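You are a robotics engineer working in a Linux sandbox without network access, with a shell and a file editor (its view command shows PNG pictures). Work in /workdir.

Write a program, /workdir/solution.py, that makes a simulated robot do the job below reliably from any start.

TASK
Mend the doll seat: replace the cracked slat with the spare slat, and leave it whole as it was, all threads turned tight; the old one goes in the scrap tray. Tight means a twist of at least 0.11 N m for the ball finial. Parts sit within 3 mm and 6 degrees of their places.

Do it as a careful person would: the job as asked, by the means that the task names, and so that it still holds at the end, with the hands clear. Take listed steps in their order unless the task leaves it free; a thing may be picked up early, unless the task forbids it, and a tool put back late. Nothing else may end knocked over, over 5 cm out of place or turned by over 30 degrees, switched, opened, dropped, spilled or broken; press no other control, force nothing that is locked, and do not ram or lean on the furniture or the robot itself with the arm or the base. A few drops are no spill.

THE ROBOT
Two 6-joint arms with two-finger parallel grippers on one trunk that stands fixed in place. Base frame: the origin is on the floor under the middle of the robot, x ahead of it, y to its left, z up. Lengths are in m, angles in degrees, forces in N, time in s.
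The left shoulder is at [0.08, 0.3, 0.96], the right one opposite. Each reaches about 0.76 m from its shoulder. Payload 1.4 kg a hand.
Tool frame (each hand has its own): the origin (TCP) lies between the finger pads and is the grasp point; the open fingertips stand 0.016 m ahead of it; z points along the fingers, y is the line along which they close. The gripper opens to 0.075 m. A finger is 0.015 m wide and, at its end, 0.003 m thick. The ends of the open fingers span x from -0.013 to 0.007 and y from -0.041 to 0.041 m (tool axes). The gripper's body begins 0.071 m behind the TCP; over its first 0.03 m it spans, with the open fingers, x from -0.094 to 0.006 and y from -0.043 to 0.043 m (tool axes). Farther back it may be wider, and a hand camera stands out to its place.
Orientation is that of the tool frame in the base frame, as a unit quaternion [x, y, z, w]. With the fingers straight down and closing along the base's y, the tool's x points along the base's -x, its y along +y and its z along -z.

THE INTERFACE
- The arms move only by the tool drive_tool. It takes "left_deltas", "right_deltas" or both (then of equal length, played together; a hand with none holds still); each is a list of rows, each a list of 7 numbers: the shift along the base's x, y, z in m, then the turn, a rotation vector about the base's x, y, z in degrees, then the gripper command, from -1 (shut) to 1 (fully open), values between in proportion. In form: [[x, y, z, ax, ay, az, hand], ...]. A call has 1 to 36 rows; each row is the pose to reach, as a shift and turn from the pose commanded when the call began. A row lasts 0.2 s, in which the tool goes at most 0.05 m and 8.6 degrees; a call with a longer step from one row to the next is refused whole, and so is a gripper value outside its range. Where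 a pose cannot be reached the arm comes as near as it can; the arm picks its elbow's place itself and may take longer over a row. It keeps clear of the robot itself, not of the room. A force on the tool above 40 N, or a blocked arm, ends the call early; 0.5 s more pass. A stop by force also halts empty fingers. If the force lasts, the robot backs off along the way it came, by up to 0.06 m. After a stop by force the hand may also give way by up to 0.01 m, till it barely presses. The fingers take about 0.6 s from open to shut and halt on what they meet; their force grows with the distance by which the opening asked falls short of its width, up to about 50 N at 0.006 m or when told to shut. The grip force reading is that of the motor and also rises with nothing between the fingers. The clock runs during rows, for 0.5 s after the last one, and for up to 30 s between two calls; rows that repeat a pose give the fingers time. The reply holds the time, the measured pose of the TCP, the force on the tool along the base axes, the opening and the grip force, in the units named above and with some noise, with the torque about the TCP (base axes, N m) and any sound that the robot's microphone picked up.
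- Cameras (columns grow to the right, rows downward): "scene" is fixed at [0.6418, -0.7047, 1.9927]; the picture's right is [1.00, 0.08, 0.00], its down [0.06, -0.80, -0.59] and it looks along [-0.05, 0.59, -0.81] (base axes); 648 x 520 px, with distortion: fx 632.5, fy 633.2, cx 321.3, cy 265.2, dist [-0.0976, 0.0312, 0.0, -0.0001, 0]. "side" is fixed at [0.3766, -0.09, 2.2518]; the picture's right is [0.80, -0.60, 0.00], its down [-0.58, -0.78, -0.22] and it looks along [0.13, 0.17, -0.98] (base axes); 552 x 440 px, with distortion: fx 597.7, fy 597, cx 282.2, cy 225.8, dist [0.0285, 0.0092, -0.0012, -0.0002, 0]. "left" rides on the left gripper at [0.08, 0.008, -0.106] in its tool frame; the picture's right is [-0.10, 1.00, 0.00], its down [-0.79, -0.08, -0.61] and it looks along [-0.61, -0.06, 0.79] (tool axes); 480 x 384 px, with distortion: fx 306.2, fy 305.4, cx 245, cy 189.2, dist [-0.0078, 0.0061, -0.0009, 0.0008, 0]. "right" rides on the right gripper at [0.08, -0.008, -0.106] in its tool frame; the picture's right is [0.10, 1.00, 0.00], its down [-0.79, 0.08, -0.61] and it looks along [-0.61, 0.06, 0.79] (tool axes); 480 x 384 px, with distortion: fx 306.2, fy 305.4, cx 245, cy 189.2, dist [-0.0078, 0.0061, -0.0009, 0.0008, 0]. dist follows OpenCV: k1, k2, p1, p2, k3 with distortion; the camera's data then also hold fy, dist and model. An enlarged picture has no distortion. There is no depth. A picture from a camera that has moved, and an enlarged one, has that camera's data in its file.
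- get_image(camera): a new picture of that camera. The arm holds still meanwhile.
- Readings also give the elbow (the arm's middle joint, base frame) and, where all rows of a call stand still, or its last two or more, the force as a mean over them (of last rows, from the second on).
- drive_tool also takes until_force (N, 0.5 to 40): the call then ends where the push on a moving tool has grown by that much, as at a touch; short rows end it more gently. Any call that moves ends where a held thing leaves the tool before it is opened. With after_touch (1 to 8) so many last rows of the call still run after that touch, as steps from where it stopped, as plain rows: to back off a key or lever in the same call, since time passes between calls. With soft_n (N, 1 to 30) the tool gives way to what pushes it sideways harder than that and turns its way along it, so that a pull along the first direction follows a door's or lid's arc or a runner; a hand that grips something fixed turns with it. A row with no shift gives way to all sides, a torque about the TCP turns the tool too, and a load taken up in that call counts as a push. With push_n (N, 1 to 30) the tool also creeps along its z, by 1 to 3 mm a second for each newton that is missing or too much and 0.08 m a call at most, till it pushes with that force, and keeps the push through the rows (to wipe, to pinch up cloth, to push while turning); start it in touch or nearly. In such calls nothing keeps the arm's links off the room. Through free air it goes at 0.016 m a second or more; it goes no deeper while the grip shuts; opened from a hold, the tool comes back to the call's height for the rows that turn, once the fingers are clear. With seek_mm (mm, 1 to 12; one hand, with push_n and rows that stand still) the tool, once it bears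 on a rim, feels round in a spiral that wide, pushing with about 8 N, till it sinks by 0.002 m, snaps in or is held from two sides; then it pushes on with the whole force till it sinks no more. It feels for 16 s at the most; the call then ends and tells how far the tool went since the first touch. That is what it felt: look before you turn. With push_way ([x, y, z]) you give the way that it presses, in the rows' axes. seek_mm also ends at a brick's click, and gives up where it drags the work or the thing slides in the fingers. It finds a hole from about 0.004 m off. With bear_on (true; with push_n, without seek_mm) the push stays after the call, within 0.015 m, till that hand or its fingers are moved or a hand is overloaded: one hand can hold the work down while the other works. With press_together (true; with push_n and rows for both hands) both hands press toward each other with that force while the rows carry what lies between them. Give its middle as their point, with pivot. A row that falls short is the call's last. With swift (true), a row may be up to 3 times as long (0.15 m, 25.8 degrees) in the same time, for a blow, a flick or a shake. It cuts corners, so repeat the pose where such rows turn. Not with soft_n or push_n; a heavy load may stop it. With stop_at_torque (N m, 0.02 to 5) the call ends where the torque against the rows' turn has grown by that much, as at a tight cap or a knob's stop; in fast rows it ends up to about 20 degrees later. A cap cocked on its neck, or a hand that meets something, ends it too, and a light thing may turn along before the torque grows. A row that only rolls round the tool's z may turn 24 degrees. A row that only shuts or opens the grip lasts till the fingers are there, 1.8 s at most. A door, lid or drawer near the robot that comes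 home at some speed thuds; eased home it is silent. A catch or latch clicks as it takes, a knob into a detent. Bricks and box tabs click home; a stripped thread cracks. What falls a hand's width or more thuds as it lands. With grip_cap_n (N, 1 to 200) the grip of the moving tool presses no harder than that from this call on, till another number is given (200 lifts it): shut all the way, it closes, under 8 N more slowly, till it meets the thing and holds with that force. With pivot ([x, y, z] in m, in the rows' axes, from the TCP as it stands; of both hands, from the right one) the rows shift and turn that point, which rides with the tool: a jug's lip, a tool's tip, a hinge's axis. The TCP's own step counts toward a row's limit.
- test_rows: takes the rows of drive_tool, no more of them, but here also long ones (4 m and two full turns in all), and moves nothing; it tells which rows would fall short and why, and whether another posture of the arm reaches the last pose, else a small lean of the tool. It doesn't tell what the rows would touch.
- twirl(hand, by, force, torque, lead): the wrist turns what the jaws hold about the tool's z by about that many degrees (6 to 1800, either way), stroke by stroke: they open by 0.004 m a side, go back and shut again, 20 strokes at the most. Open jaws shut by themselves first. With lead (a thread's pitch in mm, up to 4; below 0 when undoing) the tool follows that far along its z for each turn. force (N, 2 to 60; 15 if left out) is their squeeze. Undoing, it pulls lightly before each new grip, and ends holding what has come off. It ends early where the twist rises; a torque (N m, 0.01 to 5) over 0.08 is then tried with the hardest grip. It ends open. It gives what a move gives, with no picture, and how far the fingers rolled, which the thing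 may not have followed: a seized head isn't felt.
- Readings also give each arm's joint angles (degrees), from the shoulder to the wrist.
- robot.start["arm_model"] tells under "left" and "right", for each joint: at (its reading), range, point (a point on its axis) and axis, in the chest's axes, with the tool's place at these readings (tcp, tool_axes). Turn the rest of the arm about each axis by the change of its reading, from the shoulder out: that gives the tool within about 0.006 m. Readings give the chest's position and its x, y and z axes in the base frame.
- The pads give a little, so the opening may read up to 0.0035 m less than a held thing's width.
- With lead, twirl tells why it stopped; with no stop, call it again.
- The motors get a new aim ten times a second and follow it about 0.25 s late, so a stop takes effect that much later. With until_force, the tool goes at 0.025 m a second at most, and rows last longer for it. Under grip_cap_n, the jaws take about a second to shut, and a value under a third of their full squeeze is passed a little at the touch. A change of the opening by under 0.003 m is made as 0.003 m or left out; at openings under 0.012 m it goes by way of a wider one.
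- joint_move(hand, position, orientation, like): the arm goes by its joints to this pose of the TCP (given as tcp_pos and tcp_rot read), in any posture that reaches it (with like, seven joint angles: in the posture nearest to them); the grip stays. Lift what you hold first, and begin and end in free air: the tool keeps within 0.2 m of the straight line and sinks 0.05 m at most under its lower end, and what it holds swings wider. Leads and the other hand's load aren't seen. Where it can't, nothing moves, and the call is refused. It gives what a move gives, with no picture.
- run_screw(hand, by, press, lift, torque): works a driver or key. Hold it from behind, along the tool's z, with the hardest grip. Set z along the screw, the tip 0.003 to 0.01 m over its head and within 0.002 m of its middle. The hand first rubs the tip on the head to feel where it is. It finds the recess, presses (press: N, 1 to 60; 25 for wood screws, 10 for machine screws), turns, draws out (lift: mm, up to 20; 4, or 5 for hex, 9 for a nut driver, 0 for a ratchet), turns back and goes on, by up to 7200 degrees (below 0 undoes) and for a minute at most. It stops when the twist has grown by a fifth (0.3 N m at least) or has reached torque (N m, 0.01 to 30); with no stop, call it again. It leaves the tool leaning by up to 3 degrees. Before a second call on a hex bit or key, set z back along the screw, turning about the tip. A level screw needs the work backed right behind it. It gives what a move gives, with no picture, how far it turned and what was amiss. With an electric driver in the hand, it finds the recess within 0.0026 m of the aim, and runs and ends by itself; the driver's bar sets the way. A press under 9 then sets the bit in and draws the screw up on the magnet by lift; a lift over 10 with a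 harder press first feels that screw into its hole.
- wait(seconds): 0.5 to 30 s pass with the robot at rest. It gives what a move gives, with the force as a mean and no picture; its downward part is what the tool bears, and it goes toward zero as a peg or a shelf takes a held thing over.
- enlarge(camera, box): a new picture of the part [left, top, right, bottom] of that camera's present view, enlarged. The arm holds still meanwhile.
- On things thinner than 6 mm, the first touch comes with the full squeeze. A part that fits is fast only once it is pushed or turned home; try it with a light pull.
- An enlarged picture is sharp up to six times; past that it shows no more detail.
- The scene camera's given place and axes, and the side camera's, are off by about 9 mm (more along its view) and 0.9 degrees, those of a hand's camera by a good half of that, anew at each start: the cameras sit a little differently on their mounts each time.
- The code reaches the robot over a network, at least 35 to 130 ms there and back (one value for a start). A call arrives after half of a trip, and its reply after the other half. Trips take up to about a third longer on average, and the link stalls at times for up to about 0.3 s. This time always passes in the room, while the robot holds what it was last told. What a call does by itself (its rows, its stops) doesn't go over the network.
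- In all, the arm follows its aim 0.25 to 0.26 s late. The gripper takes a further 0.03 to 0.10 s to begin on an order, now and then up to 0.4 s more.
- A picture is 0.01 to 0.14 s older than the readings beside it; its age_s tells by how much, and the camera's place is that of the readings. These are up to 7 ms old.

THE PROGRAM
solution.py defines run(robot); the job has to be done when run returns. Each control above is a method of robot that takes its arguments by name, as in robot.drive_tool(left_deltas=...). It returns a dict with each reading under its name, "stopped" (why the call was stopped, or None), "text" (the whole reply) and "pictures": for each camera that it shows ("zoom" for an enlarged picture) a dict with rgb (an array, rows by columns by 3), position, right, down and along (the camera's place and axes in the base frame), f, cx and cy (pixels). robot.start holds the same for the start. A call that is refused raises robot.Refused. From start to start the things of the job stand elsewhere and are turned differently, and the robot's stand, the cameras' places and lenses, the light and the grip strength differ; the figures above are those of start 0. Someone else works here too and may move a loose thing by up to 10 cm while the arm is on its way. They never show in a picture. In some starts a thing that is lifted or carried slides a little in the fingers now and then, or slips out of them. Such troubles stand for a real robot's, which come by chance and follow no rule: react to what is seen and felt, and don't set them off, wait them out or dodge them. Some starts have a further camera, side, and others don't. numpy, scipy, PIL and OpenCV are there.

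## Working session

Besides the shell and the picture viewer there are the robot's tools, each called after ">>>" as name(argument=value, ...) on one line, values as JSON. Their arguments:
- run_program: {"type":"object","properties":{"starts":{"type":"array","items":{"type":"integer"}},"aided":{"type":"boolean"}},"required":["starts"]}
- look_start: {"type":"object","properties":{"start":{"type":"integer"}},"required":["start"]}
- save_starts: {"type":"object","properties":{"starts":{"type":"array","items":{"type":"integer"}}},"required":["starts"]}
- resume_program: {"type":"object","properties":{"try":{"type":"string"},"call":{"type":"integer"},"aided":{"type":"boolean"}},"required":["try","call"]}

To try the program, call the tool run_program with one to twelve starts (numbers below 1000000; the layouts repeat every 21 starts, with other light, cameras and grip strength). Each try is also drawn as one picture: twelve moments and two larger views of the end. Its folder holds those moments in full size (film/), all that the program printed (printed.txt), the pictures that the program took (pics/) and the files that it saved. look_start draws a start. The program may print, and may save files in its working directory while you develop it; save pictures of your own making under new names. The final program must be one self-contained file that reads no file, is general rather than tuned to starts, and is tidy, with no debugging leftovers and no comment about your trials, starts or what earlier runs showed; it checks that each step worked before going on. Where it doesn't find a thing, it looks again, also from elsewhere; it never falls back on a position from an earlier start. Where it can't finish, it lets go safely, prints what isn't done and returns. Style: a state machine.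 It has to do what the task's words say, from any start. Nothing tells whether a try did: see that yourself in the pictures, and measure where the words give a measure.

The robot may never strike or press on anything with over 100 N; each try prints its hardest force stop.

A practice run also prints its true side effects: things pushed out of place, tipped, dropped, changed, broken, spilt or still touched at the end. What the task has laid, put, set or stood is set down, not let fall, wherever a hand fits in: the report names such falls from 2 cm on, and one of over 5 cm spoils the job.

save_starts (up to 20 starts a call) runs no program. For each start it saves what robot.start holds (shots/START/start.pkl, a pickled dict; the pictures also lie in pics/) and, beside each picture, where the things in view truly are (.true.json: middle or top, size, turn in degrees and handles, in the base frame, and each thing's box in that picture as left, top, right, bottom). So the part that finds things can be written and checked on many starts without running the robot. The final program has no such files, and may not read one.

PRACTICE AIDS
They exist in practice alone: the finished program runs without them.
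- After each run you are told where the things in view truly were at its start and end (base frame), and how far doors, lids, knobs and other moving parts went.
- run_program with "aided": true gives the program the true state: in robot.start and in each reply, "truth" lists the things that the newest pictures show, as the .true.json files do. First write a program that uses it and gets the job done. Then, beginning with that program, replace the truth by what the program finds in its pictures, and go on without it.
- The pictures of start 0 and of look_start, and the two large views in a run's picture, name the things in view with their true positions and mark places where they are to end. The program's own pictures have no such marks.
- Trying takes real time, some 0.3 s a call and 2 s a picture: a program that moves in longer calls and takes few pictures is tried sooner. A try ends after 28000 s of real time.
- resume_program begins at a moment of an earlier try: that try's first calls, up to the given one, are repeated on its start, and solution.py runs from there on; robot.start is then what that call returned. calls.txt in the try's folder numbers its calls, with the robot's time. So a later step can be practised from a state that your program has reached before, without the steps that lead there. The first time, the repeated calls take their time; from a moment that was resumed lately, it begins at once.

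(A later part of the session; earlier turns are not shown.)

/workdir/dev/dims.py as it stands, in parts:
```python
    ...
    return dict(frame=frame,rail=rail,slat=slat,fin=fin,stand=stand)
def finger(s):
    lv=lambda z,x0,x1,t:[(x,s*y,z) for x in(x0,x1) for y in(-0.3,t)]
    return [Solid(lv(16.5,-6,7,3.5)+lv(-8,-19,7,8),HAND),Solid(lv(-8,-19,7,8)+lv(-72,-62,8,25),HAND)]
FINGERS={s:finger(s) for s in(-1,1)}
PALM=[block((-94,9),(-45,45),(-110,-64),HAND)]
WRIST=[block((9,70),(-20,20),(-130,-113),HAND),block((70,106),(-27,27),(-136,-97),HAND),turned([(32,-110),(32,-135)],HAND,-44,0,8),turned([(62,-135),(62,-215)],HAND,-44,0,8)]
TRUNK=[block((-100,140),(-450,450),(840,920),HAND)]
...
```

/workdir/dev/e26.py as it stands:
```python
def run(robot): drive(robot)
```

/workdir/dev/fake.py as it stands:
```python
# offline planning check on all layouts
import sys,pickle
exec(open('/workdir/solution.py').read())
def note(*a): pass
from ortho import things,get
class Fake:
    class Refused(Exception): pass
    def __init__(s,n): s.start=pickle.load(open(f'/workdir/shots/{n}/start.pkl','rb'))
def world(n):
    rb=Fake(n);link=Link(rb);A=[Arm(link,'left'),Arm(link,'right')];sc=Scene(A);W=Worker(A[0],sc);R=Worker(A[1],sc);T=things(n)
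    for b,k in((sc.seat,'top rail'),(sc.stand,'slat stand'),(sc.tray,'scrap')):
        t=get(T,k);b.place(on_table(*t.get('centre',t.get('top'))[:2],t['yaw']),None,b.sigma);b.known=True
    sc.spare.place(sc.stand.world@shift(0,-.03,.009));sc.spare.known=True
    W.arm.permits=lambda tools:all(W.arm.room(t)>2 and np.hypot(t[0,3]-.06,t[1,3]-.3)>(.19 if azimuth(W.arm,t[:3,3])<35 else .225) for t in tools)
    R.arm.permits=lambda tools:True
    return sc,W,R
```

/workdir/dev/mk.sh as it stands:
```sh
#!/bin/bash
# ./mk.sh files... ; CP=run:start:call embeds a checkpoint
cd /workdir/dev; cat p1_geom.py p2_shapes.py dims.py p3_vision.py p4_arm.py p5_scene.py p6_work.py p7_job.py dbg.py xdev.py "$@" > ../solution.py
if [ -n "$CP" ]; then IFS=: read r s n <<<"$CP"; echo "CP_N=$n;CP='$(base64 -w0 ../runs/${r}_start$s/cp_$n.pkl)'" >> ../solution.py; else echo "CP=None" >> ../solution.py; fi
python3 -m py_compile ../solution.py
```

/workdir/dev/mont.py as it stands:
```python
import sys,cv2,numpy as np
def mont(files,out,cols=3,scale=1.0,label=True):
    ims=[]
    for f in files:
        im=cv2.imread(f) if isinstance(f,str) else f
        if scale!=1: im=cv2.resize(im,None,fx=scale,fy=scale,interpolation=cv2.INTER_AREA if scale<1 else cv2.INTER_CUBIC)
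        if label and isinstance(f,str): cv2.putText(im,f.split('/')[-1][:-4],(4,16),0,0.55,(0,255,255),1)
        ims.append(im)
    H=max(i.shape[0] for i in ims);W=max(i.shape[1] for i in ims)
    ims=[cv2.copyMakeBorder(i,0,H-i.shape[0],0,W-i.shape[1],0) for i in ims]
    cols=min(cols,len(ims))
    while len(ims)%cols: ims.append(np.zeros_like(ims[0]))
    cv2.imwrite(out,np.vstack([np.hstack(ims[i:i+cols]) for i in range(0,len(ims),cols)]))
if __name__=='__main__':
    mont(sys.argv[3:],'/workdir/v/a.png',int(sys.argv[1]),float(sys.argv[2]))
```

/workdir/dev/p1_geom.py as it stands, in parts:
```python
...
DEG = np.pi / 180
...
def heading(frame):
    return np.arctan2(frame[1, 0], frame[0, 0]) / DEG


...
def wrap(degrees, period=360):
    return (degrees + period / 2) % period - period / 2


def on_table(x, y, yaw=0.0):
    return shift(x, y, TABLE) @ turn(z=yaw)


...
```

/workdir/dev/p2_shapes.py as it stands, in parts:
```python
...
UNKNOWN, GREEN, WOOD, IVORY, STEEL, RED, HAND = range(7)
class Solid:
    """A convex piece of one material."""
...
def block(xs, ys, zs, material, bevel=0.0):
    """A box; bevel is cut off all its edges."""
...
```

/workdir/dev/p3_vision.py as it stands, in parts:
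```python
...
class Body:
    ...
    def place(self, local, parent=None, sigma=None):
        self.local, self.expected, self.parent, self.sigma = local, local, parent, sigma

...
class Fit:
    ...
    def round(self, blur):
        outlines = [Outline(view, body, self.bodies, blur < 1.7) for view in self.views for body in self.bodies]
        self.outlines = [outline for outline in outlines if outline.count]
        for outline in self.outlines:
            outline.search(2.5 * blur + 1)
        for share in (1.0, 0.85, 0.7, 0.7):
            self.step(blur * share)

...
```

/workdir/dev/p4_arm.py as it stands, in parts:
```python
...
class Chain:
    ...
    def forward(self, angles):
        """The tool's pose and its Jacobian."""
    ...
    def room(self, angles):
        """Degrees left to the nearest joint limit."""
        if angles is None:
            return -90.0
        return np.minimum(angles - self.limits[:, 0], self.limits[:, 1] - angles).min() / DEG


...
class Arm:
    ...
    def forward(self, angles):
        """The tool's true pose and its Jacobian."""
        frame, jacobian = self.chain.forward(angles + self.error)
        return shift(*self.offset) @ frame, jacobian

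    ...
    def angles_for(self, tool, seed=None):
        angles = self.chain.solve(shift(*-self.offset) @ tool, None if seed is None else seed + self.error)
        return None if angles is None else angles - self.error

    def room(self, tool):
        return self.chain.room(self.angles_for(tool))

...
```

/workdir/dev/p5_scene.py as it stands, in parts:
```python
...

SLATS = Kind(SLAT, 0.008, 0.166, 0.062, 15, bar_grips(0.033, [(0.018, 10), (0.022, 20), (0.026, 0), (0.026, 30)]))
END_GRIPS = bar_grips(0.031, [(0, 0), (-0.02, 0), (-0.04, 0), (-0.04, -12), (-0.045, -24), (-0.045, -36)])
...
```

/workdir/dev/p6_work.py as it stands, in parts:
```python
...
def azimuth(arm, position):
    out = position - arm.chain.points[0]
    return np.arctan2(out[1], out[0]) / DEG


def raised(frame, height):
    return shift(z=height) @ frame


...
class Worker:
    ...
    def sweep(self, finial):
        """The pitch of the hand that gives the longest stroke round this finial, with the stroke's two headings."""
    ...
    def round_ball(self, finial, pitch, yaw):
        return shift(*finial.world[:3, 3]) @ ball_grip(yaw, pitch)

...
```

View /workdir/start0/pics/000_scene.png

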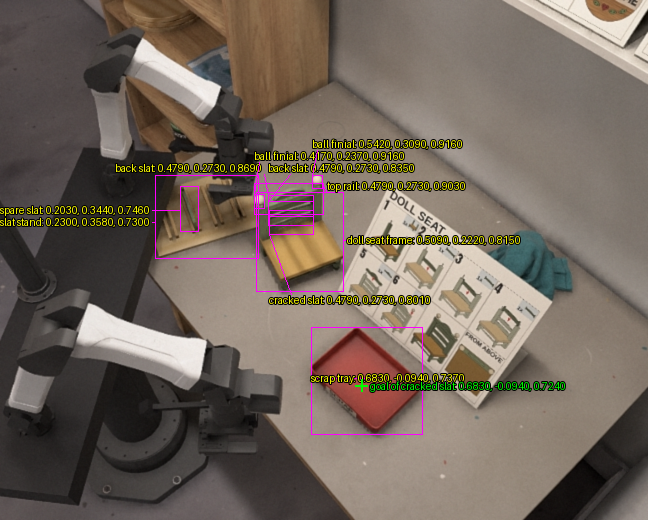

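```bash
cd /workdir/dev && python3 - <<'E'
s=open('dims.py').read()
old=s[s.index("def finger(s):"):s.index("FINGERS=")]
new='''def finger(s):
    lv=lambda z,x0,t:[(x,s*y,z) for x in(x0,7) for y in(-0.3,t)]
    L=[lv(16.5,-6,3.5),lv(-8,-25,8),lv(-36,-49,15.5),lv(-48,-68,19),lv(-55,-95,21)+lv(-72,-95,25)]
    return [Solid(a+b,HAND) for a,b in zip(L,L[1:])]
'''
s=s.replace(old,new).replace("block((9,70),(-20,20),(-130,-113),HAND)","block((9,70),(-20,20),(-130,-112),HAND)")
open('dims.py','w').write(s)
s=open('p5_scene.py').read()
s=s.replace("[(0.018, 10), (0.022, 20), (0.026, 0), (0.026, 30)]","[(0.014, 20), (0.018, 10), (0.012, 30), (0.02, 0)]")
open('p5_scene.py','w').write(s)
E
./mk.sh e26.py && python3 t18.py; cat e27.py e28.py t23.py
```

```text
0 p0(93,90,156) p20(93,25,15) g0(40,245,-0) g0(40,200,-0) g0(40,160,-0) g0 spare [] 1.1
1 p0(93,90,-5) p30(93,25,30) g0(40,245,0) g0(40,200,0) g0(40,160,0) g0 spare [] 0.9
2 p0(93,90,27) p30(93,25,23) g0(40,245,0) g0(40,200,0) g0(40,160,0) g0 spare [0, 1, 2, 3, 4, 5, 6, 7] 1.2
3 p0(93,90,-2) p30(93,25,-10) g0(40,245,-0) g0(40,200,-0) g0(40,160,-0) g0 spare [0, 2, 4, 6] 1.0
4 p0(93,90,-3) p20(93,25,-14) g0(40,245,-0) g0(40,200,-0) g0(40,160,-0) g0 spare [] 1.0
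5 p0(93,90,11) p10(93,25,2) g0(40,245,0) g0(40,200,0) g0(40,160,0) g0 spare [] 1.1
6 p0(93,90,171) p30(93,25,-11) g0(40,245,0) g0(40,200,0) g0(40,160,0) g0 spare [0, 2, 3, 6, 7] 1.2
7 p0(93,90,16) p30(93,25,9) g0(40,245,0) g0(40,200,0) g0(40,160,0) g0 spare [] 1.0
8 p0(93,90,8) p10(93,25,-1) g0(40,245,0) g0(40,200,0) g0(40,160,0) g0 spare [] 1.1
9 p0(93,90,-7) p20(93,25,26) g0(40,245,0) g0(40,200,0) g0(40,160,0) g0 spare [] 1.1
10 p0(93,90,21) p30(93,25,15) g0(40,245,0) g0(40,200,0) g0(40,160,0) g0 spare [] 1.0
11 p0(93,90,23) p30(93,25,18) g0(40,245,0) g0(40,200,0) g0(40,160,0) g0 spare [] 1.1
12 p10(93,90,26) p36(93,25,23) g0(40,200,0) g0(40,160,0) g0(0,122,0) g0 spare [0, 1, 2, 3, 4, 5, 6, 7] 1.1
13 p0(93,90,148) p20(93,25,5) g0(40,245,0) g0(40,200,0) g0(40,160,0) g0 spare [] 1.0
14 p10(93,90,23) p30(93,25,18) g0(40,245,0) g0(40,200,0) g0(40,160,0) g0 spare [0, 1, 2, 3, 4, 6, 7] 1.0
15 p0(93,-90,23) p30(93,90,5) g0(40,245,0) g0(40,200,0) g0(40,160,0) g0 spare [0, 2, 4, 6] 1.0
16 p0(93,90,-0) p30(93,25,-10) g0(40,245,0) g0(40,200,0) g0(40,160,0) g0 spare [] 1.0
17 p20(93,90,30) p20(93,25,27) gNone(40,245,0) g6(40,200,0) g6(40,160,0) gNone spare [] 1.1
18 p0(93,90,2) p0(93,25,-8) g0(40,245,0) g0(40,200,0) g0(40,160,0) g0 spare [] 1.1
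19 p0(93,25,172) p30(93,90,39) g0(40,245,-0) g0(40,200,-0) g0(40,160,-0) g0 spare [] 1.1
20 p20(93,90,14) p30(93,25,9) g4(40,245,0) g0(40,200,0) g0(40,160,0) g0 spare [0, 2, 4, 6, 7] 1.0
def run(robot):
    j=restore(robot);W=j.left;arm=W.arm;sc=j.scene;p=j.cracked
    k,grip=next((k,g) for k,g in enumerate(p.kind.grips) if W.fits_seat(p,g));log('grip',k,sc.clearance(p.world@grip,.026,ignore=[p]),sc.clearance(p.world@grip,.008,ignore=[p]))
    try: W.take(p,grip)
    except Trouble as e: log(e)
    rep('closed',arm);W.look()
    for cam in('scene','side'):
        try: szoom(j.link,cam,p.world[:3,3]+[0,0,.08],cam=cam)
        except Exception as e: log(e)
def run(robot):
    j=restore(robot);L=j.left;R=j.right
    L.fly(shift(.42,.14,1.06)@fingers_down(0,20));L.arm.set_opening(.008)
    c=carry(L.arm.tool,[-.03,0,-.05])
    for k,(ang,up) in enumerate(((90,0),(60,-20))):
        best=None
        for roll in range(0,360,15):
            cam=shift(*c)@turn(z=ang)@turn(y=90+up)@turn(z=roll)@shift(z=-.26);T=cam@inverse(R.arm.mount);r=R.arm.room(T)
            if best is None or r>best[0]: best=r,T
        log(best[0]);R.fly(best[1])
        for op in(.008,.04):
            L.arm.set_opening(op);s=R.arm.shoot()
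            pickle.dump((dict(s.picture),R.arm.tool@R.arm.mount,L.arm.tool,L.arm.opening),open(f'g{k}{op}.pkl','wb'))
from ds import *
ims=[]
for n in('g00.008','g00.04','g10.04'):
    pic,cam,T,op=pickle.load(open(f'../runs/024_start8/{n}.pkl','rb'));v=View(pic,Body(cam))
    g=np.stack(np.meshgrid(np.arange(-.13,.13,.0004),np.arange(-.17,.05,.0004)),-1)
    P=carry(T,np.dstack([g[...,0],np.full(g.shape[:2],-op/2-.004),g[...,1]]));im=(255*(read_image(v.rgb,v.project(P))/255)**.55).clip(0,255).astype(np.uint8)[...,::-1].copy()
    for x in range(-120,130,20): cv2.putText(im,str(x),(int((x+130)/.4)-10,12),0,.4,(0,255,255),1);cv2.line(im,(int((x+130)/.4),14),(int((x+130)/.4),22),(0,255,255))
    for z in range(-160,50,20): cv2.putText(im,str(z),(0,int((z+170)/.4)+4),0,.4,(0,255,255),1)
    for s in FINGERS[1]+PALM+WRIST:
        h=cv2.convexHull(((s.points[:,[0,2]]+[.13,.17])/.0004).astype(np.int32));cv2.polylines(im,[h],True,(255,0,255),1)
    ims.append(im)
mont(ims,'/workdir/v/a.png',3)
```

```bash
cd /workdir/dev && cat > t24.py <<'E'
from fake import *
for n in range(21):
    sc,W,R=world(n);a=W.arm;S=sc.seat.world
    az=azimuth(a,S[:3,3]);r=np.hypot(*(S[:2,3]-a.chain.points[0][:2]))
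    o=[n,round(r*1e3),round(wrap(heading(S)-az,180)),round(wrap(heading(S)-az))]
    for p in(sc.rail,sc.slats[0]):
        G=p.kind.grips
        o.append([(round(max(a.room(S@raised(p.home,h)@g) for g in G[k:k+2]))) for k in range(0,len(G),2) for h in(0,p.kind.entry-p.home[2,3]+.012)])
    o.append([round(b-a_) for p,a_,b in(W.sweep(f) for f in sc.finials)])
    print(*o)
print(a.chain.limits/DEG)
E
python3 t24.py; grep -h "look#" ../runs/022_start{8,11,3,2}/log.txt | awk 'NR%60==0' | cut -c1-100
```

```text
0 420 34 34 [28, 20, 40, 33, 53, 45] [58, 35, 46, 23, 62, 47, 33, 10] [170, 140]
1 467 -29 -29 [20, 11, 36, 28, 51, 43] [53, 30, 39, 15, 68, 45, 23, -7] [170, 110]
2 451 0 0 [25, 17, 42, 34, 58, 51] [59, 36, 43, 20, 66, 53, 26, 1] [170, 120]
3 434 2 2 [27, 20, 44, 36, 59, 52] [62, 38, 46, 23, 61, 54, 30, 6] [170, 130]
4 415 25 25 [29, 21, 43, 35, 56, 49] [61, 37, 47, 24, 59, 51, 34, 11] [170, 140]
5 375 9 9 [34, 27, 48, 40, 56, 53] [57, 42, 53, 29, 46, 56, 39, 16] [170, 170]
6 425 13 13 [28, 21, 44, 36, 59, 51] [62, 38, 47, 24, 59, 53, 31, 8] [170, 140]
7 436 5 5 [27, 19, 43, 36, 59, 51] [61, 38, 45, 23, 62, 53, 29, 6] [170, 130]
8 375 24 24 [33, 26, 46, 38, 58, 50] [58, 40, 52, 28, 48, 53, 39, 17] [170, 170]
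9 402 18 18 [31, 23, 45, 37, 59, 51] [64, 40, 50, 26, 54, 53, 35, 13] [170, 150]
10 443 -52 -52 [21, 13, 31, 24, 40, 33] [49, 26, 39, 16, 58, 35, 30, 6] [170, 150]
11 446 -43 -43 [22, 14, 34, 27, 46, 38] [52, 29, 40, 17, 63, 40, 28, 5] [170, 140]
12 479 -51 -51 [14, 4, 26, 18, 37, 30] [44, 20, 33, 8, 54, 32, 21, -9] [170, 130]
13 428 -44 -44 [25, 17, 36, 29, 47, 39] [54, 31, 43, 20, 65, 42, 32, 9] [170, 140]
14 470 -65 -65 [13, 4, 21, 13, 27, 19] [38, 15, 32, 8, 45, 22, 25, 5] [170, 140]
15 449 8 8 [25, 17, 42, 34, 58, 50] [59, 36, 43, 20, 66, 52, 26, 2] [170, 120]
16 457 -41 -41 [21, 12, 34, 26, 46, 38] [51, 28, 39, 16, 63, 40, 26, 1] [170, 130]
17 467 -87 -87 [9, 0, 8, -1, 6, -4] [27, 2, 27, 3, 23, 0, 28, 4] [150, 150]
18 349 45 45 [33, 25, 41, 33, 49, 41] [55, 36, 52, 28, 48, 44, 43, 20] [170, 170]
19 446 3 3 [26, 18, 42, 35, 58, 51] [60, 37, 44, 21, 65, 53, 27, 3] [170, 120]
20 481 -77 -77 [8, -4, 11, 2, 14, 5] [30, 5, 27, 1, 32, 8, 23, 0] [150, 140]
[[-148.  173.]
 [ -88.  118.]
 [   2.  175.]
 [ -88.   88.]
 [   2.  178.]
 [-118.  118.]]
      look#285 [-1.  -0.6  0.8 -1.6 -0.6 -0.7] seat [379. 110.] -4 stand:139/140 firstf:25/28 second
      look#108 [ 1.4 -1.6  0.5 -0.8 -1.5  5.2] seat [462. 168.] -61 seat:138/148 stand:19/30 tray:52
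      look#360 [ 1.5 -1.3  0.  -0.9 -1.4  4.7] seat [464. 163.] -63 seat:76/80 tray:65/73 toprai:103
      look#528 [ 0.2 -1.   1.7 -2.  -1.6  5.4] seat [463. 170.] -60 seat:43/51 stand:61/61 tray:0/5 
      look#155 [-0.6  0.5  0.2 -2.4 -0.3 -0.2] seat [462. 142.] -17 seat:21/21 tray:100/111 middle:4
      look#422 [-3.1  0.5  0.1 -2.4  0.3  1.1] seat [474. 146.] -27 seat:9/9 tray:98/103 toprai:70/7
      look#74 [-1.4  0.2 -0.1  1.8 -1.7 -3.4] seat [506. 262.] -5 seat:94/113 stand:38/38 tray:84/94
```

```bash
cd /workdir/runs && grep -n "align\|##" 022_start11/log.txt | sed -n '/remove top slat/,/park top slat/p' | cut -c1-90 | head -40; grep -n "align" 022_start3/log.txt | tail -42 | cut -c1-90; cd ../dev; cat > t25.py <<'E'
import pickle,io,sys
exec(open('/workdir/solution.py').read())
def load(f):
    class U(pickle.Unpickler):
        def persistent_load(s,k): return None if k=='robot' else globals()[k]
        def find_class(s,m,n): return globals()[n] if n in globals() and not m.startswith(('numpy','builtins','copyreg')) else super().find_class(m,n)
    return U(open(f,'rb')).load()
if __name__=='__main__':
  import glob
  for r in sys.argv[1:]:
    for f in sorted(glob.glob(f'../runs/{r}/cp_*.pkl'),key=lambda f:int(f.split('_')[-1][:-4])):
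        a=load(f).left.arm;print(f[-14:],a.kick.ravel(),(a.lag/DEG).ravel())
E
python3 t25.py 022_start11 022_start8
```

```text
267:## cp 407 remove top slat t=711.9
270:720 align [ 6.82 -6.46  5.79 -0.51 -2.1  -0.68]
272:722 align [-0.9   2.74 -2.1   0.36  0.42  0.39]
274:724 align [12.82 -4.87 20.94 -1.34 -4.28 -0.55]
276:726 align [-3.36 -0.57  2.12  0.25  0.11 -0.04]
278:735 align [12.66 -4.21 21.17 -0.92 -3.66 -0.73]
280:737 align [ 0.52  3.71 -0.15  0.32 -0.54  0.65]
282:743 align [ 2.21  3.71  2.56  0.32 -0.86 -0.1 ]
284:752 align [13.21 -4.87 20.98 -2.05 -3.35  0.45]
286:754 align [ 2.36 -0.01  4.23  0.04 -0.77 -0.81]
288:756 align [ 0.28 -1.21 -1.05  0.2   0.1   0.11]
290:762 align [ 6.8  -2.75  6.05 -0.01 -1.27 -0.  ]
292:763 align [ 7.33  3.48 23.21 -0.77 -3.44 -0.19]
294:765 align [ 5.57 -1.38  9.01 -0.16 -1.43 -0.1 ]
296:767 align [ 0.06  0.03  0.3   0.32 -0.16  0.11]
301:## cp 462 park top slat t=772.3
264:727 align [-1.39  1.15 -6.69  0.2   0.66 -0.09]
266:729 align [-2.53  1.13 -5.89  0.16  1.15  0.27]
271:743 align [ 3.05  2.53  0.66 -0.18 -0.33 -0.2 ]
273:750 align [-3.78 -0.4  -6.17 -1.01  1.66 -0.47]
275:752 align [ 2.02  2.6  -0.26  0.02 -0.54  0.6 ]
277:758 align [-2.07 -0.24 -3.63 -0.86  0.73  0.61]
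279:766 align [-15.68   2.46 -33.53  -0.03   6.24   0.59]
281:768 align [-0.24  2.51 -7.68  0.33  0.59 -0.08]
283:770 align [-0.13 -1.16  1.76 -0.16  0.06  0.33]
287:783 align [ 1.53  2.03 -4.88  0.19  0.45 -0.17]
289:784 align [ 1.8   1.18 -1.28  0.1   0.03  0.53]
291:791 align [-1.11  0.29 -3.21 -0.19  0.87  0.66]
293:798 align [ -6.88   1.06 -16.44   0.06   3.24   0.67]
295:800 align [ 0.17  2.03  1.81  0.36 -0.03  0.12]
297:807 align [-4.16  0.69 -4.4  -0.15  1.52  0.08]
299:809 align [-1.64  0.24 -2.56  0.32  0.65 -0.04]
301:816 align [-2.69 -0.09 -6.58  0.39  1.11 -0.03]
303:817 align [ 3.06 -0.45  1.01 -0.24 -0.6   0.01]
305:824 align [ 6.13 -1.06  9.08 -0.53 -1.65 -0.02]
307:825 align [ 1.68  1.64 -3.47  0.4  -0.33  0.19]
309:833 align [ -6.63   0.07 -16.37  -0.12   2.58   0.07]
311:836 align [ 0.07  1.62 -0.65  0.41  0.12  0.01]
313:842 align [-2.2   0.57 -7.    0.12  1.05  0.01]
318:856 align [-0.9  -0.35 -6.06  0.13  0.77 -0.56]
320:858 align [ 1.39 -0.59 -2.47 -0.05  0.14  0.15]
322:866 align [-0.22  0.88 -2.62  0.16  0.97  0.2 ]
324:872 align [ 6.77 -0.92  9.73 -0.59 -1.4   0.23]
326:874 align [ 1.1   0.93 -3.42  0.15 -0.28  0.27]
328:881 align [ 5.34 -0.1   8.05 -0.35 -1.93  0.27]
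330:883 align [ 2.44  0.33  4.84 -0.2  -1.    0.07]
332:884 align [ 1.8   0.41  4.41 -0.18 -0.84  0.04]
334:886 align [-0.06  0.51  0.55 -0.08 -0.05  0.04]
338:899 align [-4.4   1.45 -4.98  0.27  0.8   0.1 ]
340:900 align [-3.03  0.98 -4.81  0.01  0.87  0.51]
342:903 align [-0.32 -0.49 -2.78 -0.14  0.71 -0.17]
344:910 align [ -9.07   0.69 -20.67   0.3    3.53  -0.34]
346:912 align [ 1.92  1.45 -2.93  0.4   0.33  0.77]
348:919 align [ 6.15 -0.37  7.55 -0.57 -1.16  0.94]
350:920 align [ 2.17  1.4  -1.71  0.23 -0.39  0.17]
352:927 align [-2.06  0.16 -4.09 -0.21  0.91  0.14]
354:928 align [ 0.31  1.83 -3.    0.47  0.07  0.12]
356:935 align [ 0.51 -0.44 -1.39 -0.47 -0.29  0.08]
art11/cp_0.pkl [1.3 1.3 1.3 1.3 1.3 1.3 1.3 1.3 1.3 1.3 1.3 1.3] [ 0.5   1.15  0.85  1.15  1.    0.85 -0.5  -1.7  -1.2  -1.1  -1.   -0.85]
rt11/cp_22.pkl [1.3 1.3 1.3 1.3 1.3 1.3 1.3 1.3 1.3 1.3 1.3 1.3] [ 0.2   1.13  0.86  0.81  1.    1.09 -0.24 -1.49 -1.23 -1.05 -1.   -1.04]
rt11/cp_26.pkl [1.3 1.3 1.3 1.3 1.3 1.3 1.3 1.3 1.3 1.3 1.3 1.3] [ 0.29  1.13  0.93  0.81  1.14  1.09 -0.24 -1.49 -1.23 -1.03 -1.   -0.89]
t11/cp_145.pkl [1.3  0.58 1.3  1.03 1.17 0.7  1.3  1.34 1.3  1.26 1.31 0.5 ] [ 0.24  1.48  0.86  0.92  1.14  1.09 -0.33 -1.94 -1.38 -0.9  -1.07 -1.3 ]
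t11/cp_163.pkl [1.3  0.58 1.3  1.03 1.17 0.7  1.3  1.34 1.3  1.26 1.31 0.5 ] [ 0.24  1.7   0.87  0.92  1.06  0.95 -0.28 -1.87 -1.17 -0.85 -1.08 -1.04]
t11/cp_313.pkl [1.3  1.06 1.3  0.86 1.12 0.53 1.3  1.2  1.3  1.57 1.37 0.94] [ 0.2   1.69  0.51  1.24  1.12  0.95 -0.36 -1.89 -1.82 -0.88 -1.32 -1.33]
t11/cp_329.pkl [1.3  1.06 1.3  0.86 1.12 0.53 1.3  1.2  1.3  1.57 1.37 0.94] [ 0.2   1.43  0.75  0.96  1.1   0.71 -0.42 -1.58 -1.47 -1.4  -1.21 -1.19]
t11/cp_364.pkl [1.3  1.33 1.3  1.3  1.04 1.38 1.3  0.67 1.3  0.5  1.28 0.99] [ 0.22  1.3   1.12  1.11  1.1   0.81 -0.42 -2.21 -1.66 -1.37 -1.17 -1.13]
t11/cp_407.pkl [1.3  1.33 1.3  1.3  1.04 1.38 1.3  0.67 1.3  0.5  1.28 0.99] [ 0.6   4.37  2.82  1.18 -0.    1.89 -0.42 -2.17 -1.44 -1.53 -1.2  -1.12]
t11/cp_462.pkl [1.3  0.73 1.3  1.32 2.46 0.5  1.3  1.28 1.3  0.62 1.38 0.98] [ 0.34  4.37  2.42  1.28 -0.    1.47 -0.33 -2.18 -1.25 -1.37 -1.17 -0.99]
t11/cp_486.pkl [1.3  0.73 1.3  1.26 3.04 0.5  1.3  1.28 1.3  0.62 1.38 1.2 ] [ 0.34  4.3   2.42  1.34  0.36  1.47 -0.29 -2.13 -1.31 -1.3  -1.17 -1.34]
t11/cp_524.pkl [1.3  0.73 1.3  0.98 2.44 0.5  1.3  1.28 1.3  0.93 1.37 0.75] [ 0.23  4.3   1.9   1.8   0.68  1.14 -0.29 -2.18 -1.83 -0.62 -1.11 -1.24]
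t11/cp_547.pkl [1.3  0.73 1.3  0.98 2.44 0.5  1.3  1.28 1.3  0.93 1.37 0.75] [ 0.31  3.87  0.88  1.55  1.62  1.05 -0.34 -1.75 -1.13 -0.64 -1.14 -1.15]
tart8/cp_0.pkl [1.3 1.3 1.3 1.3 1.3 1.3 1.3 1.3 1.3 1.3 1.3 1.3] [ 0.5   1.15  0.85  1.15  1.    0.85 -0.5  -1.7  -1.2  -1.1  -1.   -0.85]
art8/cp_22.pkl [1.3 1.3 1.3 1.3 1.3 1.3 1.3 1.3 1.3 1.3 1.3 1.3] [ 0.4   1.27  0.73  1.03  1.    1.01 -0.23 -1.42 -1.43 -1.13 -1.   -0.86]
art8/cp_26.pkl [1.3 1.3 1.3 1.3 1.3 1.3 1.3 1.3 1.3 1.3 1.3 1.3] [ 0.39  1.15  0.86  1.03  1.    1.01 -0.23 -1.42 -1.43 -1.25 -1.04 -0.85]
rt8/cp_114.pkl [1.3  1.3  1.3  1.06 1.09 1.05 1.3  1.3  1.3  1.57 1.06 1.11] [ 0.41  0.99  1.13  1.03  1.08  0.93 -0.31 -1.6  -1.2  -1.28 -0.65 -1.12]
rt8/cp_130.pkl [1.3  1.3  1.3  1.06 1.09 1.05 1.3  1.3  1.3  1.57 1.06 1.11] [ 0.41  1.17  1.08  1.02  1.08  1.02 -0.42 -1.59 -1.19 -1.4  -0.79 -0.99]
rt8/cp_272.pkl [1.3  1.   1.3  0.81 0.96 0.88 1.3  1.48 1.3  1.09 1.19 0.62] [ 0.37  1.34  0.65  1.24  1.08  1.02 -0.42 -1.59 -1.14 -1.17 -0.91 -1.22]
rt8/cp_288.pkl [1.3  1.   1.3  0.81 0.96 0.88 1.3  1.48 1.3  1.09 1.19 0.62] [ 0.37  1.58  0.97  1.1   1.08  0.83 -0.52 -1.44 -1.14 -1.23 -0.91 -1.07]
rt8/cp_306.pkl [1.3  0.99 1.3  0.86 1.19 1.15 1.3  1.31 1.3  0.79 0.89 0.62] [ 0.33  1.29  0.76  1.16  1.08  0.8  -0.52 -1.6  -1.25 -1.21 -0.9  -1.1 ]
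rt8/cp_323.pkl [1.3  0.99 1.3  0.86 1.19 1.15 1.3  1.31 1.3  0.79 0.89 0.62] [ 0.31  1.41  0.78  1.21  1.08  0.8  -0.28 -1.76 -1.37 -1.52 -1.11 -1.  ]
rt8/cp_336.pkl [1.3  0.99 1.3  0.86 1.19 1.15 1.3  1.31 1.3  0.79 0.89 0.62] [ 0.23  1.23  0.96  1.3   1.15  0.86 -0.28 -1.65 -1.49 -1.39 -1.05 -1.  ]
rt8/cp_353.pkl [1.3  0.99 1.3  0.86 1.19 1.15 1.3  1.31 1.3  0.79 0.89 0.62] [ 0.31  1.51  0.85  1.18  1.04  0.86 -0.16 -1.75 -1.36 -1.4  -1.04 -0.96]
rt8/cp_373.pkl [1.3  0.99 1.3  1.2  1.19 1.05 1.3  1.57 1.3  0.79 1.14 0.5 ] [ 0.31  1.36  0.94  1.15  1.09  1.01 -0.16 -1.57 -1.26 -1.27 -1.04 -0.96]
rt8/cp_390.pkl [1.3  0.99 1.3  1.2  1.19 1.05 1.3  1.57 1.3  0.79 1.14 0.5 ] [ 0.31  1.41  0.87  1.06  1.05  1.01 -0.27 -1.67 -1.18 -1.43 -1.09 -1.03]
```

```bash
cd /workdir/dev; python3 t25.py 022_start3 022_start2; sed -n '140,175p' ../runs/022_start3/log.txt | cut -c1-150; sed -n '270,282p' ../runs/022_start3/log.txt | cut -c1-150; grep -c . ../runs/022_start3/calls.txt; awk '$0 ~ / 7(5[89]|6[0-6])\.[0-9]/' ../runs/022_start3/calls.txt | cut -c1-250 | head -20
```

```text
tart3/cp_0.pkl [1.3 1.3 1.3 1.3 1.3 1.3 1.3 1.3 1.3 1.3 1.3 1.3] [ 0.5   1.15  0.85  1.15  1.    0.85 -0.5  -1.7  -1.2  -1.1  -1.   -0.85]
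art3/cp_22.pkl [1.3 1.3 1.3 1.3 1.3 1.3 1.3 1.3 1.3 1.3 1.3 1.3] [ 0.33  1.19  0.95  0.99  0.98  1.19 -0.25 -1.53 -1.32 -1.05 -1.   -1.06]
art3/cp_26.pkl [1.3 1.3 1.3 1.3 1.3 1.3 1.3 1.3 1.3 1.3 1.3 1.3] [ 0.32  1.29  0.95  0.99  0.98  1.19 -0.25 -1.53 -1.37 -1.05 -1.05 -1.15]
rt3/cp_125.pkl [1.3  1.3  1.3  1.29 0.99 0.85 1.3  1.3  1.3  0.79 1.67 0.85] [ 0.46  1.29  0.76  1.21  1.18  1.18 -0.25 -1.6  -1.42 -1.13 -0.76 -1.18]
rt3/cp_141.pkl [1.3  1.3  1.3  1.29 0.99 0.85 1.3  1.3  1.3  0.79 1.67 0.85] [ 0.49  1.86  0.59  1.23  1.1   1.18 -0.27 -1.71 -1.12 -1.45 -0.87 -1.24]
tart2/cp_0.pkl [1.3 1.3 1.3 1.3 1.3 1.3 1.3 1.3 1.3 1.3 1.3 1.3] [ 0.5   1.15  0.85  1.15  1.    0.85 -0.5  -1.7  -1.2  -1.1  -1.   -0.85]
art2/cp_22.pkl [1.3 1.3 1.3 1.3 1.3 1.3 1.3 1.3 1.3 1.3 1.3 1.3] [ 0.45  1.16  0.79  1.18  1.    1.01 -0.27 -1.4  -1.31 -1.1  -1.08 -0.95]
art2/cp_26.pkl [1.3 1.3 1.3 1.3 1.3 1.3 1.3 1.3 1.3 1.3 1.3 1.3] [ 0.27  1.37  0.79  1.18  1.09  1.01 -0.27 -1.4  -1.64 -0.93 -1.08 -0.93]
rt2/cp_114.pkl [1.3  0.84 1.3  1.24 1.05 1.06 1.3  0.97 1.3  0.9  1.41 0.96] [ 0.51  1.37  1.    1.18  1.09  1.01 -0.37 -1.72 -1.4  -1.31 -0.82 -1.32]
rt2/cp_130.pkl [1.3  0.84 1.3  1.24 1.05 1.06 1.3  0.97 1.3  0.9  1.41 0.96] [ 0.54  1.61  1.11  1.24  1.09  1.   -0.14 -1.75 -1.32 -1.36 -0.82 -1.07]
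443 align [ 1.8   0.55 -2.3   0.07  0.19 -0.19]
      look#215 [-1.5  0.4 -0.1 -2.5 -0.   1. ] seat [469. 142.] -23 seat:18/18 tray:78/85 middle:14/14 topsla:19/19 toprai:68/68 second:38/38
451 align [-0.44 -0.18 -2.97 -0.2   1.14 -0.35]
      look#222 [-1.5  0.4 -0.2 -2.5  0.   1. ] seat [469. 141.] -23 seat:21/21 tray:73/84 middle:19/19 topsla:22/22 toprai:62/62 second:34/34
458 align [-0.87  0.18  1.84 -0.26  0.69 -0.27]
458 height 183.35 2.39
      truth ('doll se', 457, 101, 815, -25.0, 0) ('ball fi', 442, 321, 744, -57.0, 0) ('ball fi', 547, 125, 918, 120.0, 0)
      look#227 [-1.5  0.4 -0.3 -2.3 -0.   1.1] seat [471. 142.] -24 seat:18/18 tray:77/80 middle:12/12 topsla:16/16 toprai:62/62 second:40/41
470 align [ 3.71  1.41 -2.15  0.18  0.19 -0.1 ]
      look#234 [-1.5  0.4 -0.4 -2.4  0.1  1.3] seat [471. 141.] -24 seat:22/22 tray:75/81 middle:19/19 topsla:24/24 toprai:66/68 second:37/38
478 align [ 0.93 -0.35  4.06 -0.7   0.3  -0.11]
      look#236 [-1.4  0.4 -0.4 -2.4  0.1  1.2] seat [471. 142.] -24 seat:18/18 tray:70/91 middle:13/13 topsla:16/16 toprai:65/66 second:36/37
479 align [ 0.45  2.48 -1.44  0.19  0.32  0.95]
      look#243 [-1.5  0.4 -0.3 -2.4  0.   1.3] seat [471. 141.] -24 seat:18/18 tray:76/92 middle:13/13 topsla:16/16 toprai:68/68 second:33/33
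486 align [-1.91  0.28 -5.26 -0.49  1.22  1.02]
      look#245 [-1.4  0.5 -0.3 -2.4  0.   1.3] seat [471. 142.] -24 seat:20/20 tray:70/82 middle:15/15 topsla:19/19 toprai:67/68 second:40/41
487 align [ 1.72  0.71  1.53 -0.12 -0.42 -0.05]
      look#252 [-1.5  0.5 -0.3 -2.4 -0.   1.4] seat [471. 141.] -24 seat:21/21 tray:69/82 middle:20/20 topsla:22/22 toprai:70/70 second:39/39
494 align [ 2.22 -0.69  4.24 -0.52 -0.67 -0.19]
      look#254 [-1.5  0.4 -0.4 -2.4  0.   1.3] seat [471. 141.] -24 seat:19/19 tray:78/90 middle:15/15 topsla:19/19 toprai:67/67 second:36/37
495 align [-0.1   0.56 -0.08 -0.09  0.22  0.41]
495 height 183.49 2.69
      truth ('doll se', 460, 103, 815, -26.0, 0) ('ball fi', 442, 321, 744, -57.0, 0) ('ball fi', 550, 124, 919, -130.0, 0)
      look#259 [-1.8  0.2 -0.2 -2.4 -0.1  1.2] seat [472. 142.] -24 seat:18/18 tray:96/114 middle:12/12 topsla:20/20 toprai:68/68 second:32/33
509 align [4.12 1.86 1.08 0.04 0.26 0.21]
      look#266 [-2.   0.3 -0.2 -2.4 -0.   1.1] seat [472. 141.] -24 seat:15/15 tray:97/112 middle:2/2 topsla:11/11 toprai:62/62 second:37/38
515 align [ -6.08   0.53 -10.61  -0.37   3.26   0.16]
      look#268 [-1.9  0.2 -0.2 -2.4 -0.   1.1] seat [472. 141.] -24 seat:17/17 tray:104/112 middle:7/7 topsla:14/14 toprai:66/66 second:42/45
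517 align [-0.98  2.58 -2.16  0.08  0.33 -0.04]
      look#275 [-2.   0.3 -0.1 -2.4 -0.   1.1] seat [472. 141.] -24 seat:19/19 tray:95/113 middle:10/10 topsla:17/17 toprai:63/63 second:39/40
524 align [-3.25  0.18 -3.87 -0.73  0.9  -0.21]
      look#282 [-2.   0.3 -0.1 -2.4 -0.   1.1] seat [472. 141.] -24 seat:14/14 tray:91/111 topsla:10/10 toprai:64/64 second:36/36
531 align [ -6.37   1.12 -10.33  -0.34   1.84  -0.3 ]
      look#284 [-1.9  0.4 -0.1 -2.3 -0.   1.1] seat [473. 141.] -25 seat:20/20 tray:99/114 middle:16/16 topsla:25/25 toprai:68/68 second:39/39
532 align [-0.57  0.41  2.78  0.04 -0.05  0.36]
      look#291 [-1.8  0.3 -0.1 -2.3 -0.1  1.3] seat [473. 141.] -24 seat:9/9 tray:104/114 toprai:61/61 second:35/35
      look#446 [-3.6  0.3 -0.  -2.4 -0.1  0.6] seat [475. 147.] -27 seat:20/20 tray:71/83 middle:4/4 topsla:9/9 toprai:72/74 second:41/43
743 align [ 3.05  2.53  0.66 -0.18 -0.33 -0.2 ]
      look#453 [-3.6  0.4 -0.  -2.5 -0.1  0.9] seat [475. 146.] -27 seat:18/18 tray:82/91 middle:1/1 topsla:6/6 toprai:66/66 second:37/39
750 align [-3.78 -0.4  -6.17 -1.01  1.66 -0.47]
      look#455 [-3.6  0.3 -0.  -2.5 -0.1  0.9] seat [475. 147.] -27 seat:19/20 tray:81/86 middle:2/2 topsla:8/8 toprai:68/69 second:39/41
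752 align [ 2.02  2.6  -0.26  0.02 -0.54  0.6 ]
      look#462 [-3.6  0.4  0.  -2.5 -0.1  0.9] seat [475. 146.] -27 seat:20/21 tray:79/91 middle:4/4 topsla:8/8 toprai:61/62 second:39/40
758 align [-2.07 -0.24 -3.63 -0.86  0.73  0.61]
      look#469 [-3.7  0.3 -0.  -2.4  0.   0.7] seat [475. 146.] -27 seat:3/3 tray:94/108 toprai:66/66 second:32/34
766 align [-15.68   2.46 -33.53  -0.03   6.24   0.59]
      look#471 [-3.7  0.4  0.  -2.3 -0.1  0.7] seat [476. 147.] -27 seat:14/14 tray:75/88 topsla:2/2 toprai:68/68 second:45/45
768 align [-0.24  2.51 -7.68  0.33  0.59 -0.08]
      look#473 [-3.6  0.4  0.  -2.4  0.1  0.8] seat [475. 147.] -27 seat:21/21 tray:77/85 middle:9/9 topsla:12/12 toprai:67/68 second:38/38
621
461 758.4 s drive_tool
462 758.6 s get_image
463 759.7 s drive_tool
464 761.0 s drive_tool
465 762.0 s drive_tool
466 763.1 s drive_tool
467 764.4 s drive_tool
468 765.8 s drive_tool
469 765.9 s get_image
```

```bash
cd /workdir/dev; cat > t26.py <<'E'
from fake import *
sc,W,R=world(3);a=W.arm
for S in(sc.seat.world,on_table(.475,.147,-27)):
  sc.seat.place(S)
  f=sc.finials[1];p,x,y=W.sweep(f);print(p,x,y)
  for yaw in np.linspace(x,y,7):
    q=a.angles_for(W.round_ball(f,p,yaw));J=a.chain.forward(q)[1]
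    print(round(yaw),(q/DEG).round(),'wrist sv',np.linalg.svd(J[np.ix_([0,1],[3,4])])[1], 'z',J[2], np.linalg.svd(J*np.array([1,1,1,.25,.25,.25])[:,None])[1][-1])
E
python3 t26.py
```

```text
30 -85.6580700600565 44.341929939943505
-86 [ 15.  50.  46.  73.  62. -68.] wrist sv [0.239 0.166] z [-0.    -0.482 -0.279 -0.029 -0.042  0.   ] 0.038947903659634665
-64 [ 17.  41.  63.  55.  68. -43.] wrist sv [0.236 0.165] z [-0.    -0.482 -0.31  -0.057 -0.031  0.   ] 0.05737063277460668
-42 [ 18.  36.  72.  44.  78. -21.] wrist sv [0.232 0.166] z [-0.    -0.481 -0.327 -0.076 -0.016  0.   ] 0.06631088161931467
-21 [21. 34. 75. 41. 90. -0.] wrist sv [0.23  0.166] z [-0.    -0.481 -0.333 -0.082 -0.     0.   ] 0.06914314353078815
1 [ 23.  36.  72.  44. 102.  21.] wrist sv [0.232 0.166] z [-0.    -0.481 -0.327 -0.076  0.016  0.   ] 0.06632130188884841
23 [ 25.  41.  63.  55. 112.  43.] wrist sv [0.236 0.165] z [-0.    -0.482 -0.31  -0.057  0.031  0.   ] 0.05739272696723351
44 [ 26.  50.  46.  73. 118.  68.] wrist sv [0.239 0.166] z [-0.    -0.482 -0.279 -0.029  0.042  0.   ] 0.038995320915764214
30 -86.17493032172413 43.825069678275874
-86 [ 16.  54.  39.  76.  62. -67.] wrist sv [0.239 0.166] z [-0.    -0.49  -0.277 -0.029 -0.042  0.   ] 0.031266884577355616
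-65 [ 17.  43.  59.  56.  68. -43.] wrist sv [0.236 0.165] z [-0.    -0.49  -0.31  -0.057 -0.031  0.   ] 0.05327927276681757
-43 [ 19.  38.  69.  46.  78. -21.] wrist sv [0.232 0.166] z [-0.    -0.49  -0.328 -0.076 -0.016  0.   ] 0.06305037114836268
-21 [21. 36. 72. 42. 90. -0.] wrist sv [0.23  0.166] z [-0.    -0.49  -0.334 -0.082 -0.     0.   ] 0.06607975308255062
0 [ 23.  38.  69.  46. 102.  21.] wrist sv [0.232 0.166] z [-0.    -0.49  -0.328 -0.076  0.016  0.   ] 0.06306215954122044
22 [ 25.  43.  59.  56. 112.  43.] wrist sv [0.236 0.165] z [-0.    -0.49  -0.31  -0.057  0.031  0.   ] 0.05330518580839516
44 [ 26.  54.  39.  76. 118.  67.] wrist sv [0.239 0.166] z [-0.    -0.49  -0.277 -0.029  0.041  0.   ] 0.03133228403760613
```

```bash
cd /workdir/runs/022_start11; sed -n '/cp 364/,/cp 407/p' log.txt | cut -c1-170 | head -16; python3 ../../dev/mont.py 3 1 $(ls f036[5-9].jpg f037[0-9].jpg f0405.jpg f0406.jpg 2>/dev/null | xargs -n1 sh -c 'python3 -c "import cv2,sys;i=cv2.imread(\"$0\");cv2.imwrite(\"/tmp/$0\",i[:,:480]);print(\"/tmp/$0\")"' | head -6)
```

```text
## cp 364 park top rail t=675.0
675 place [ 40. 245.   0.   0.   0.   0.]
      look#368 [ 1.  -1.   0.1 -0.8 -1.5  5.3] seat [466. 160.] -62 seat:93/102 stand:50/50 tray:14/14 lowest:3/9 topsla:1/3 toprai:65/66 firstf:17/17
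      look#370 [ 1.  -1.3  0.  -2.1 -1.5  5.3] seat [466. 162.] -63 seat:5/6 stand:103/103 toprai:66/67 firstf:16/16
      look#373 [ 0.9 -1.7 -0.2 -2.5 -1.4  5.3] seat [465. 163.] -64 seat:5/7 stand:97/103 toprai:240/246 firstf:14/14
683 align [  3.76  -0.26 -23.92  -1.19   2.51  -0.11]
      look#375 [ 0.5 -2.   0.  -2.3 -1.8  4.9] seat [465. 163.] -64 seat:0/4 stand:91/91 toprai:68/68 firstf:2/2
686 align [ -4.23 -10.88  -4.69   0.06   0.65  -0.06]
      look#377 [ 0.3 -1.8  0.1 -2.  -2.   4.7] seat [464. 163.] -64 seat:0/4 stand:92/92 toprai:68/68 firstf:2/2
688 align [ -2.52 -10.45  -6.07   0.49   1.23  -0.42]
      look#379 [-0.  -1.8  0.2 -1.7 -2.   4.3] seat [464. 163.] -64 stand:86/86 toprai:69/69 firstf:2/2
689 align [ -2.09 -14.11  -7.04   0.25   1.98  -0.75]
      look#381 [-0.1 -2.   0.1 -1.8 -2.2  4.2] seat [464. 163.] -64 stand:87/87 toprai:72/72
690 align [-4.21 -8.85 -9.03  0.38  2.05 -0.38]
      look#383 [-0.1 -2.1  0.1 -1.8 -2.1  4.2] seat [464. 163.] -64 stand:83/83 toprai:63/68
692 align [-3.23 -8.41 -8.1  -2.68 -0.27  0.41]
```

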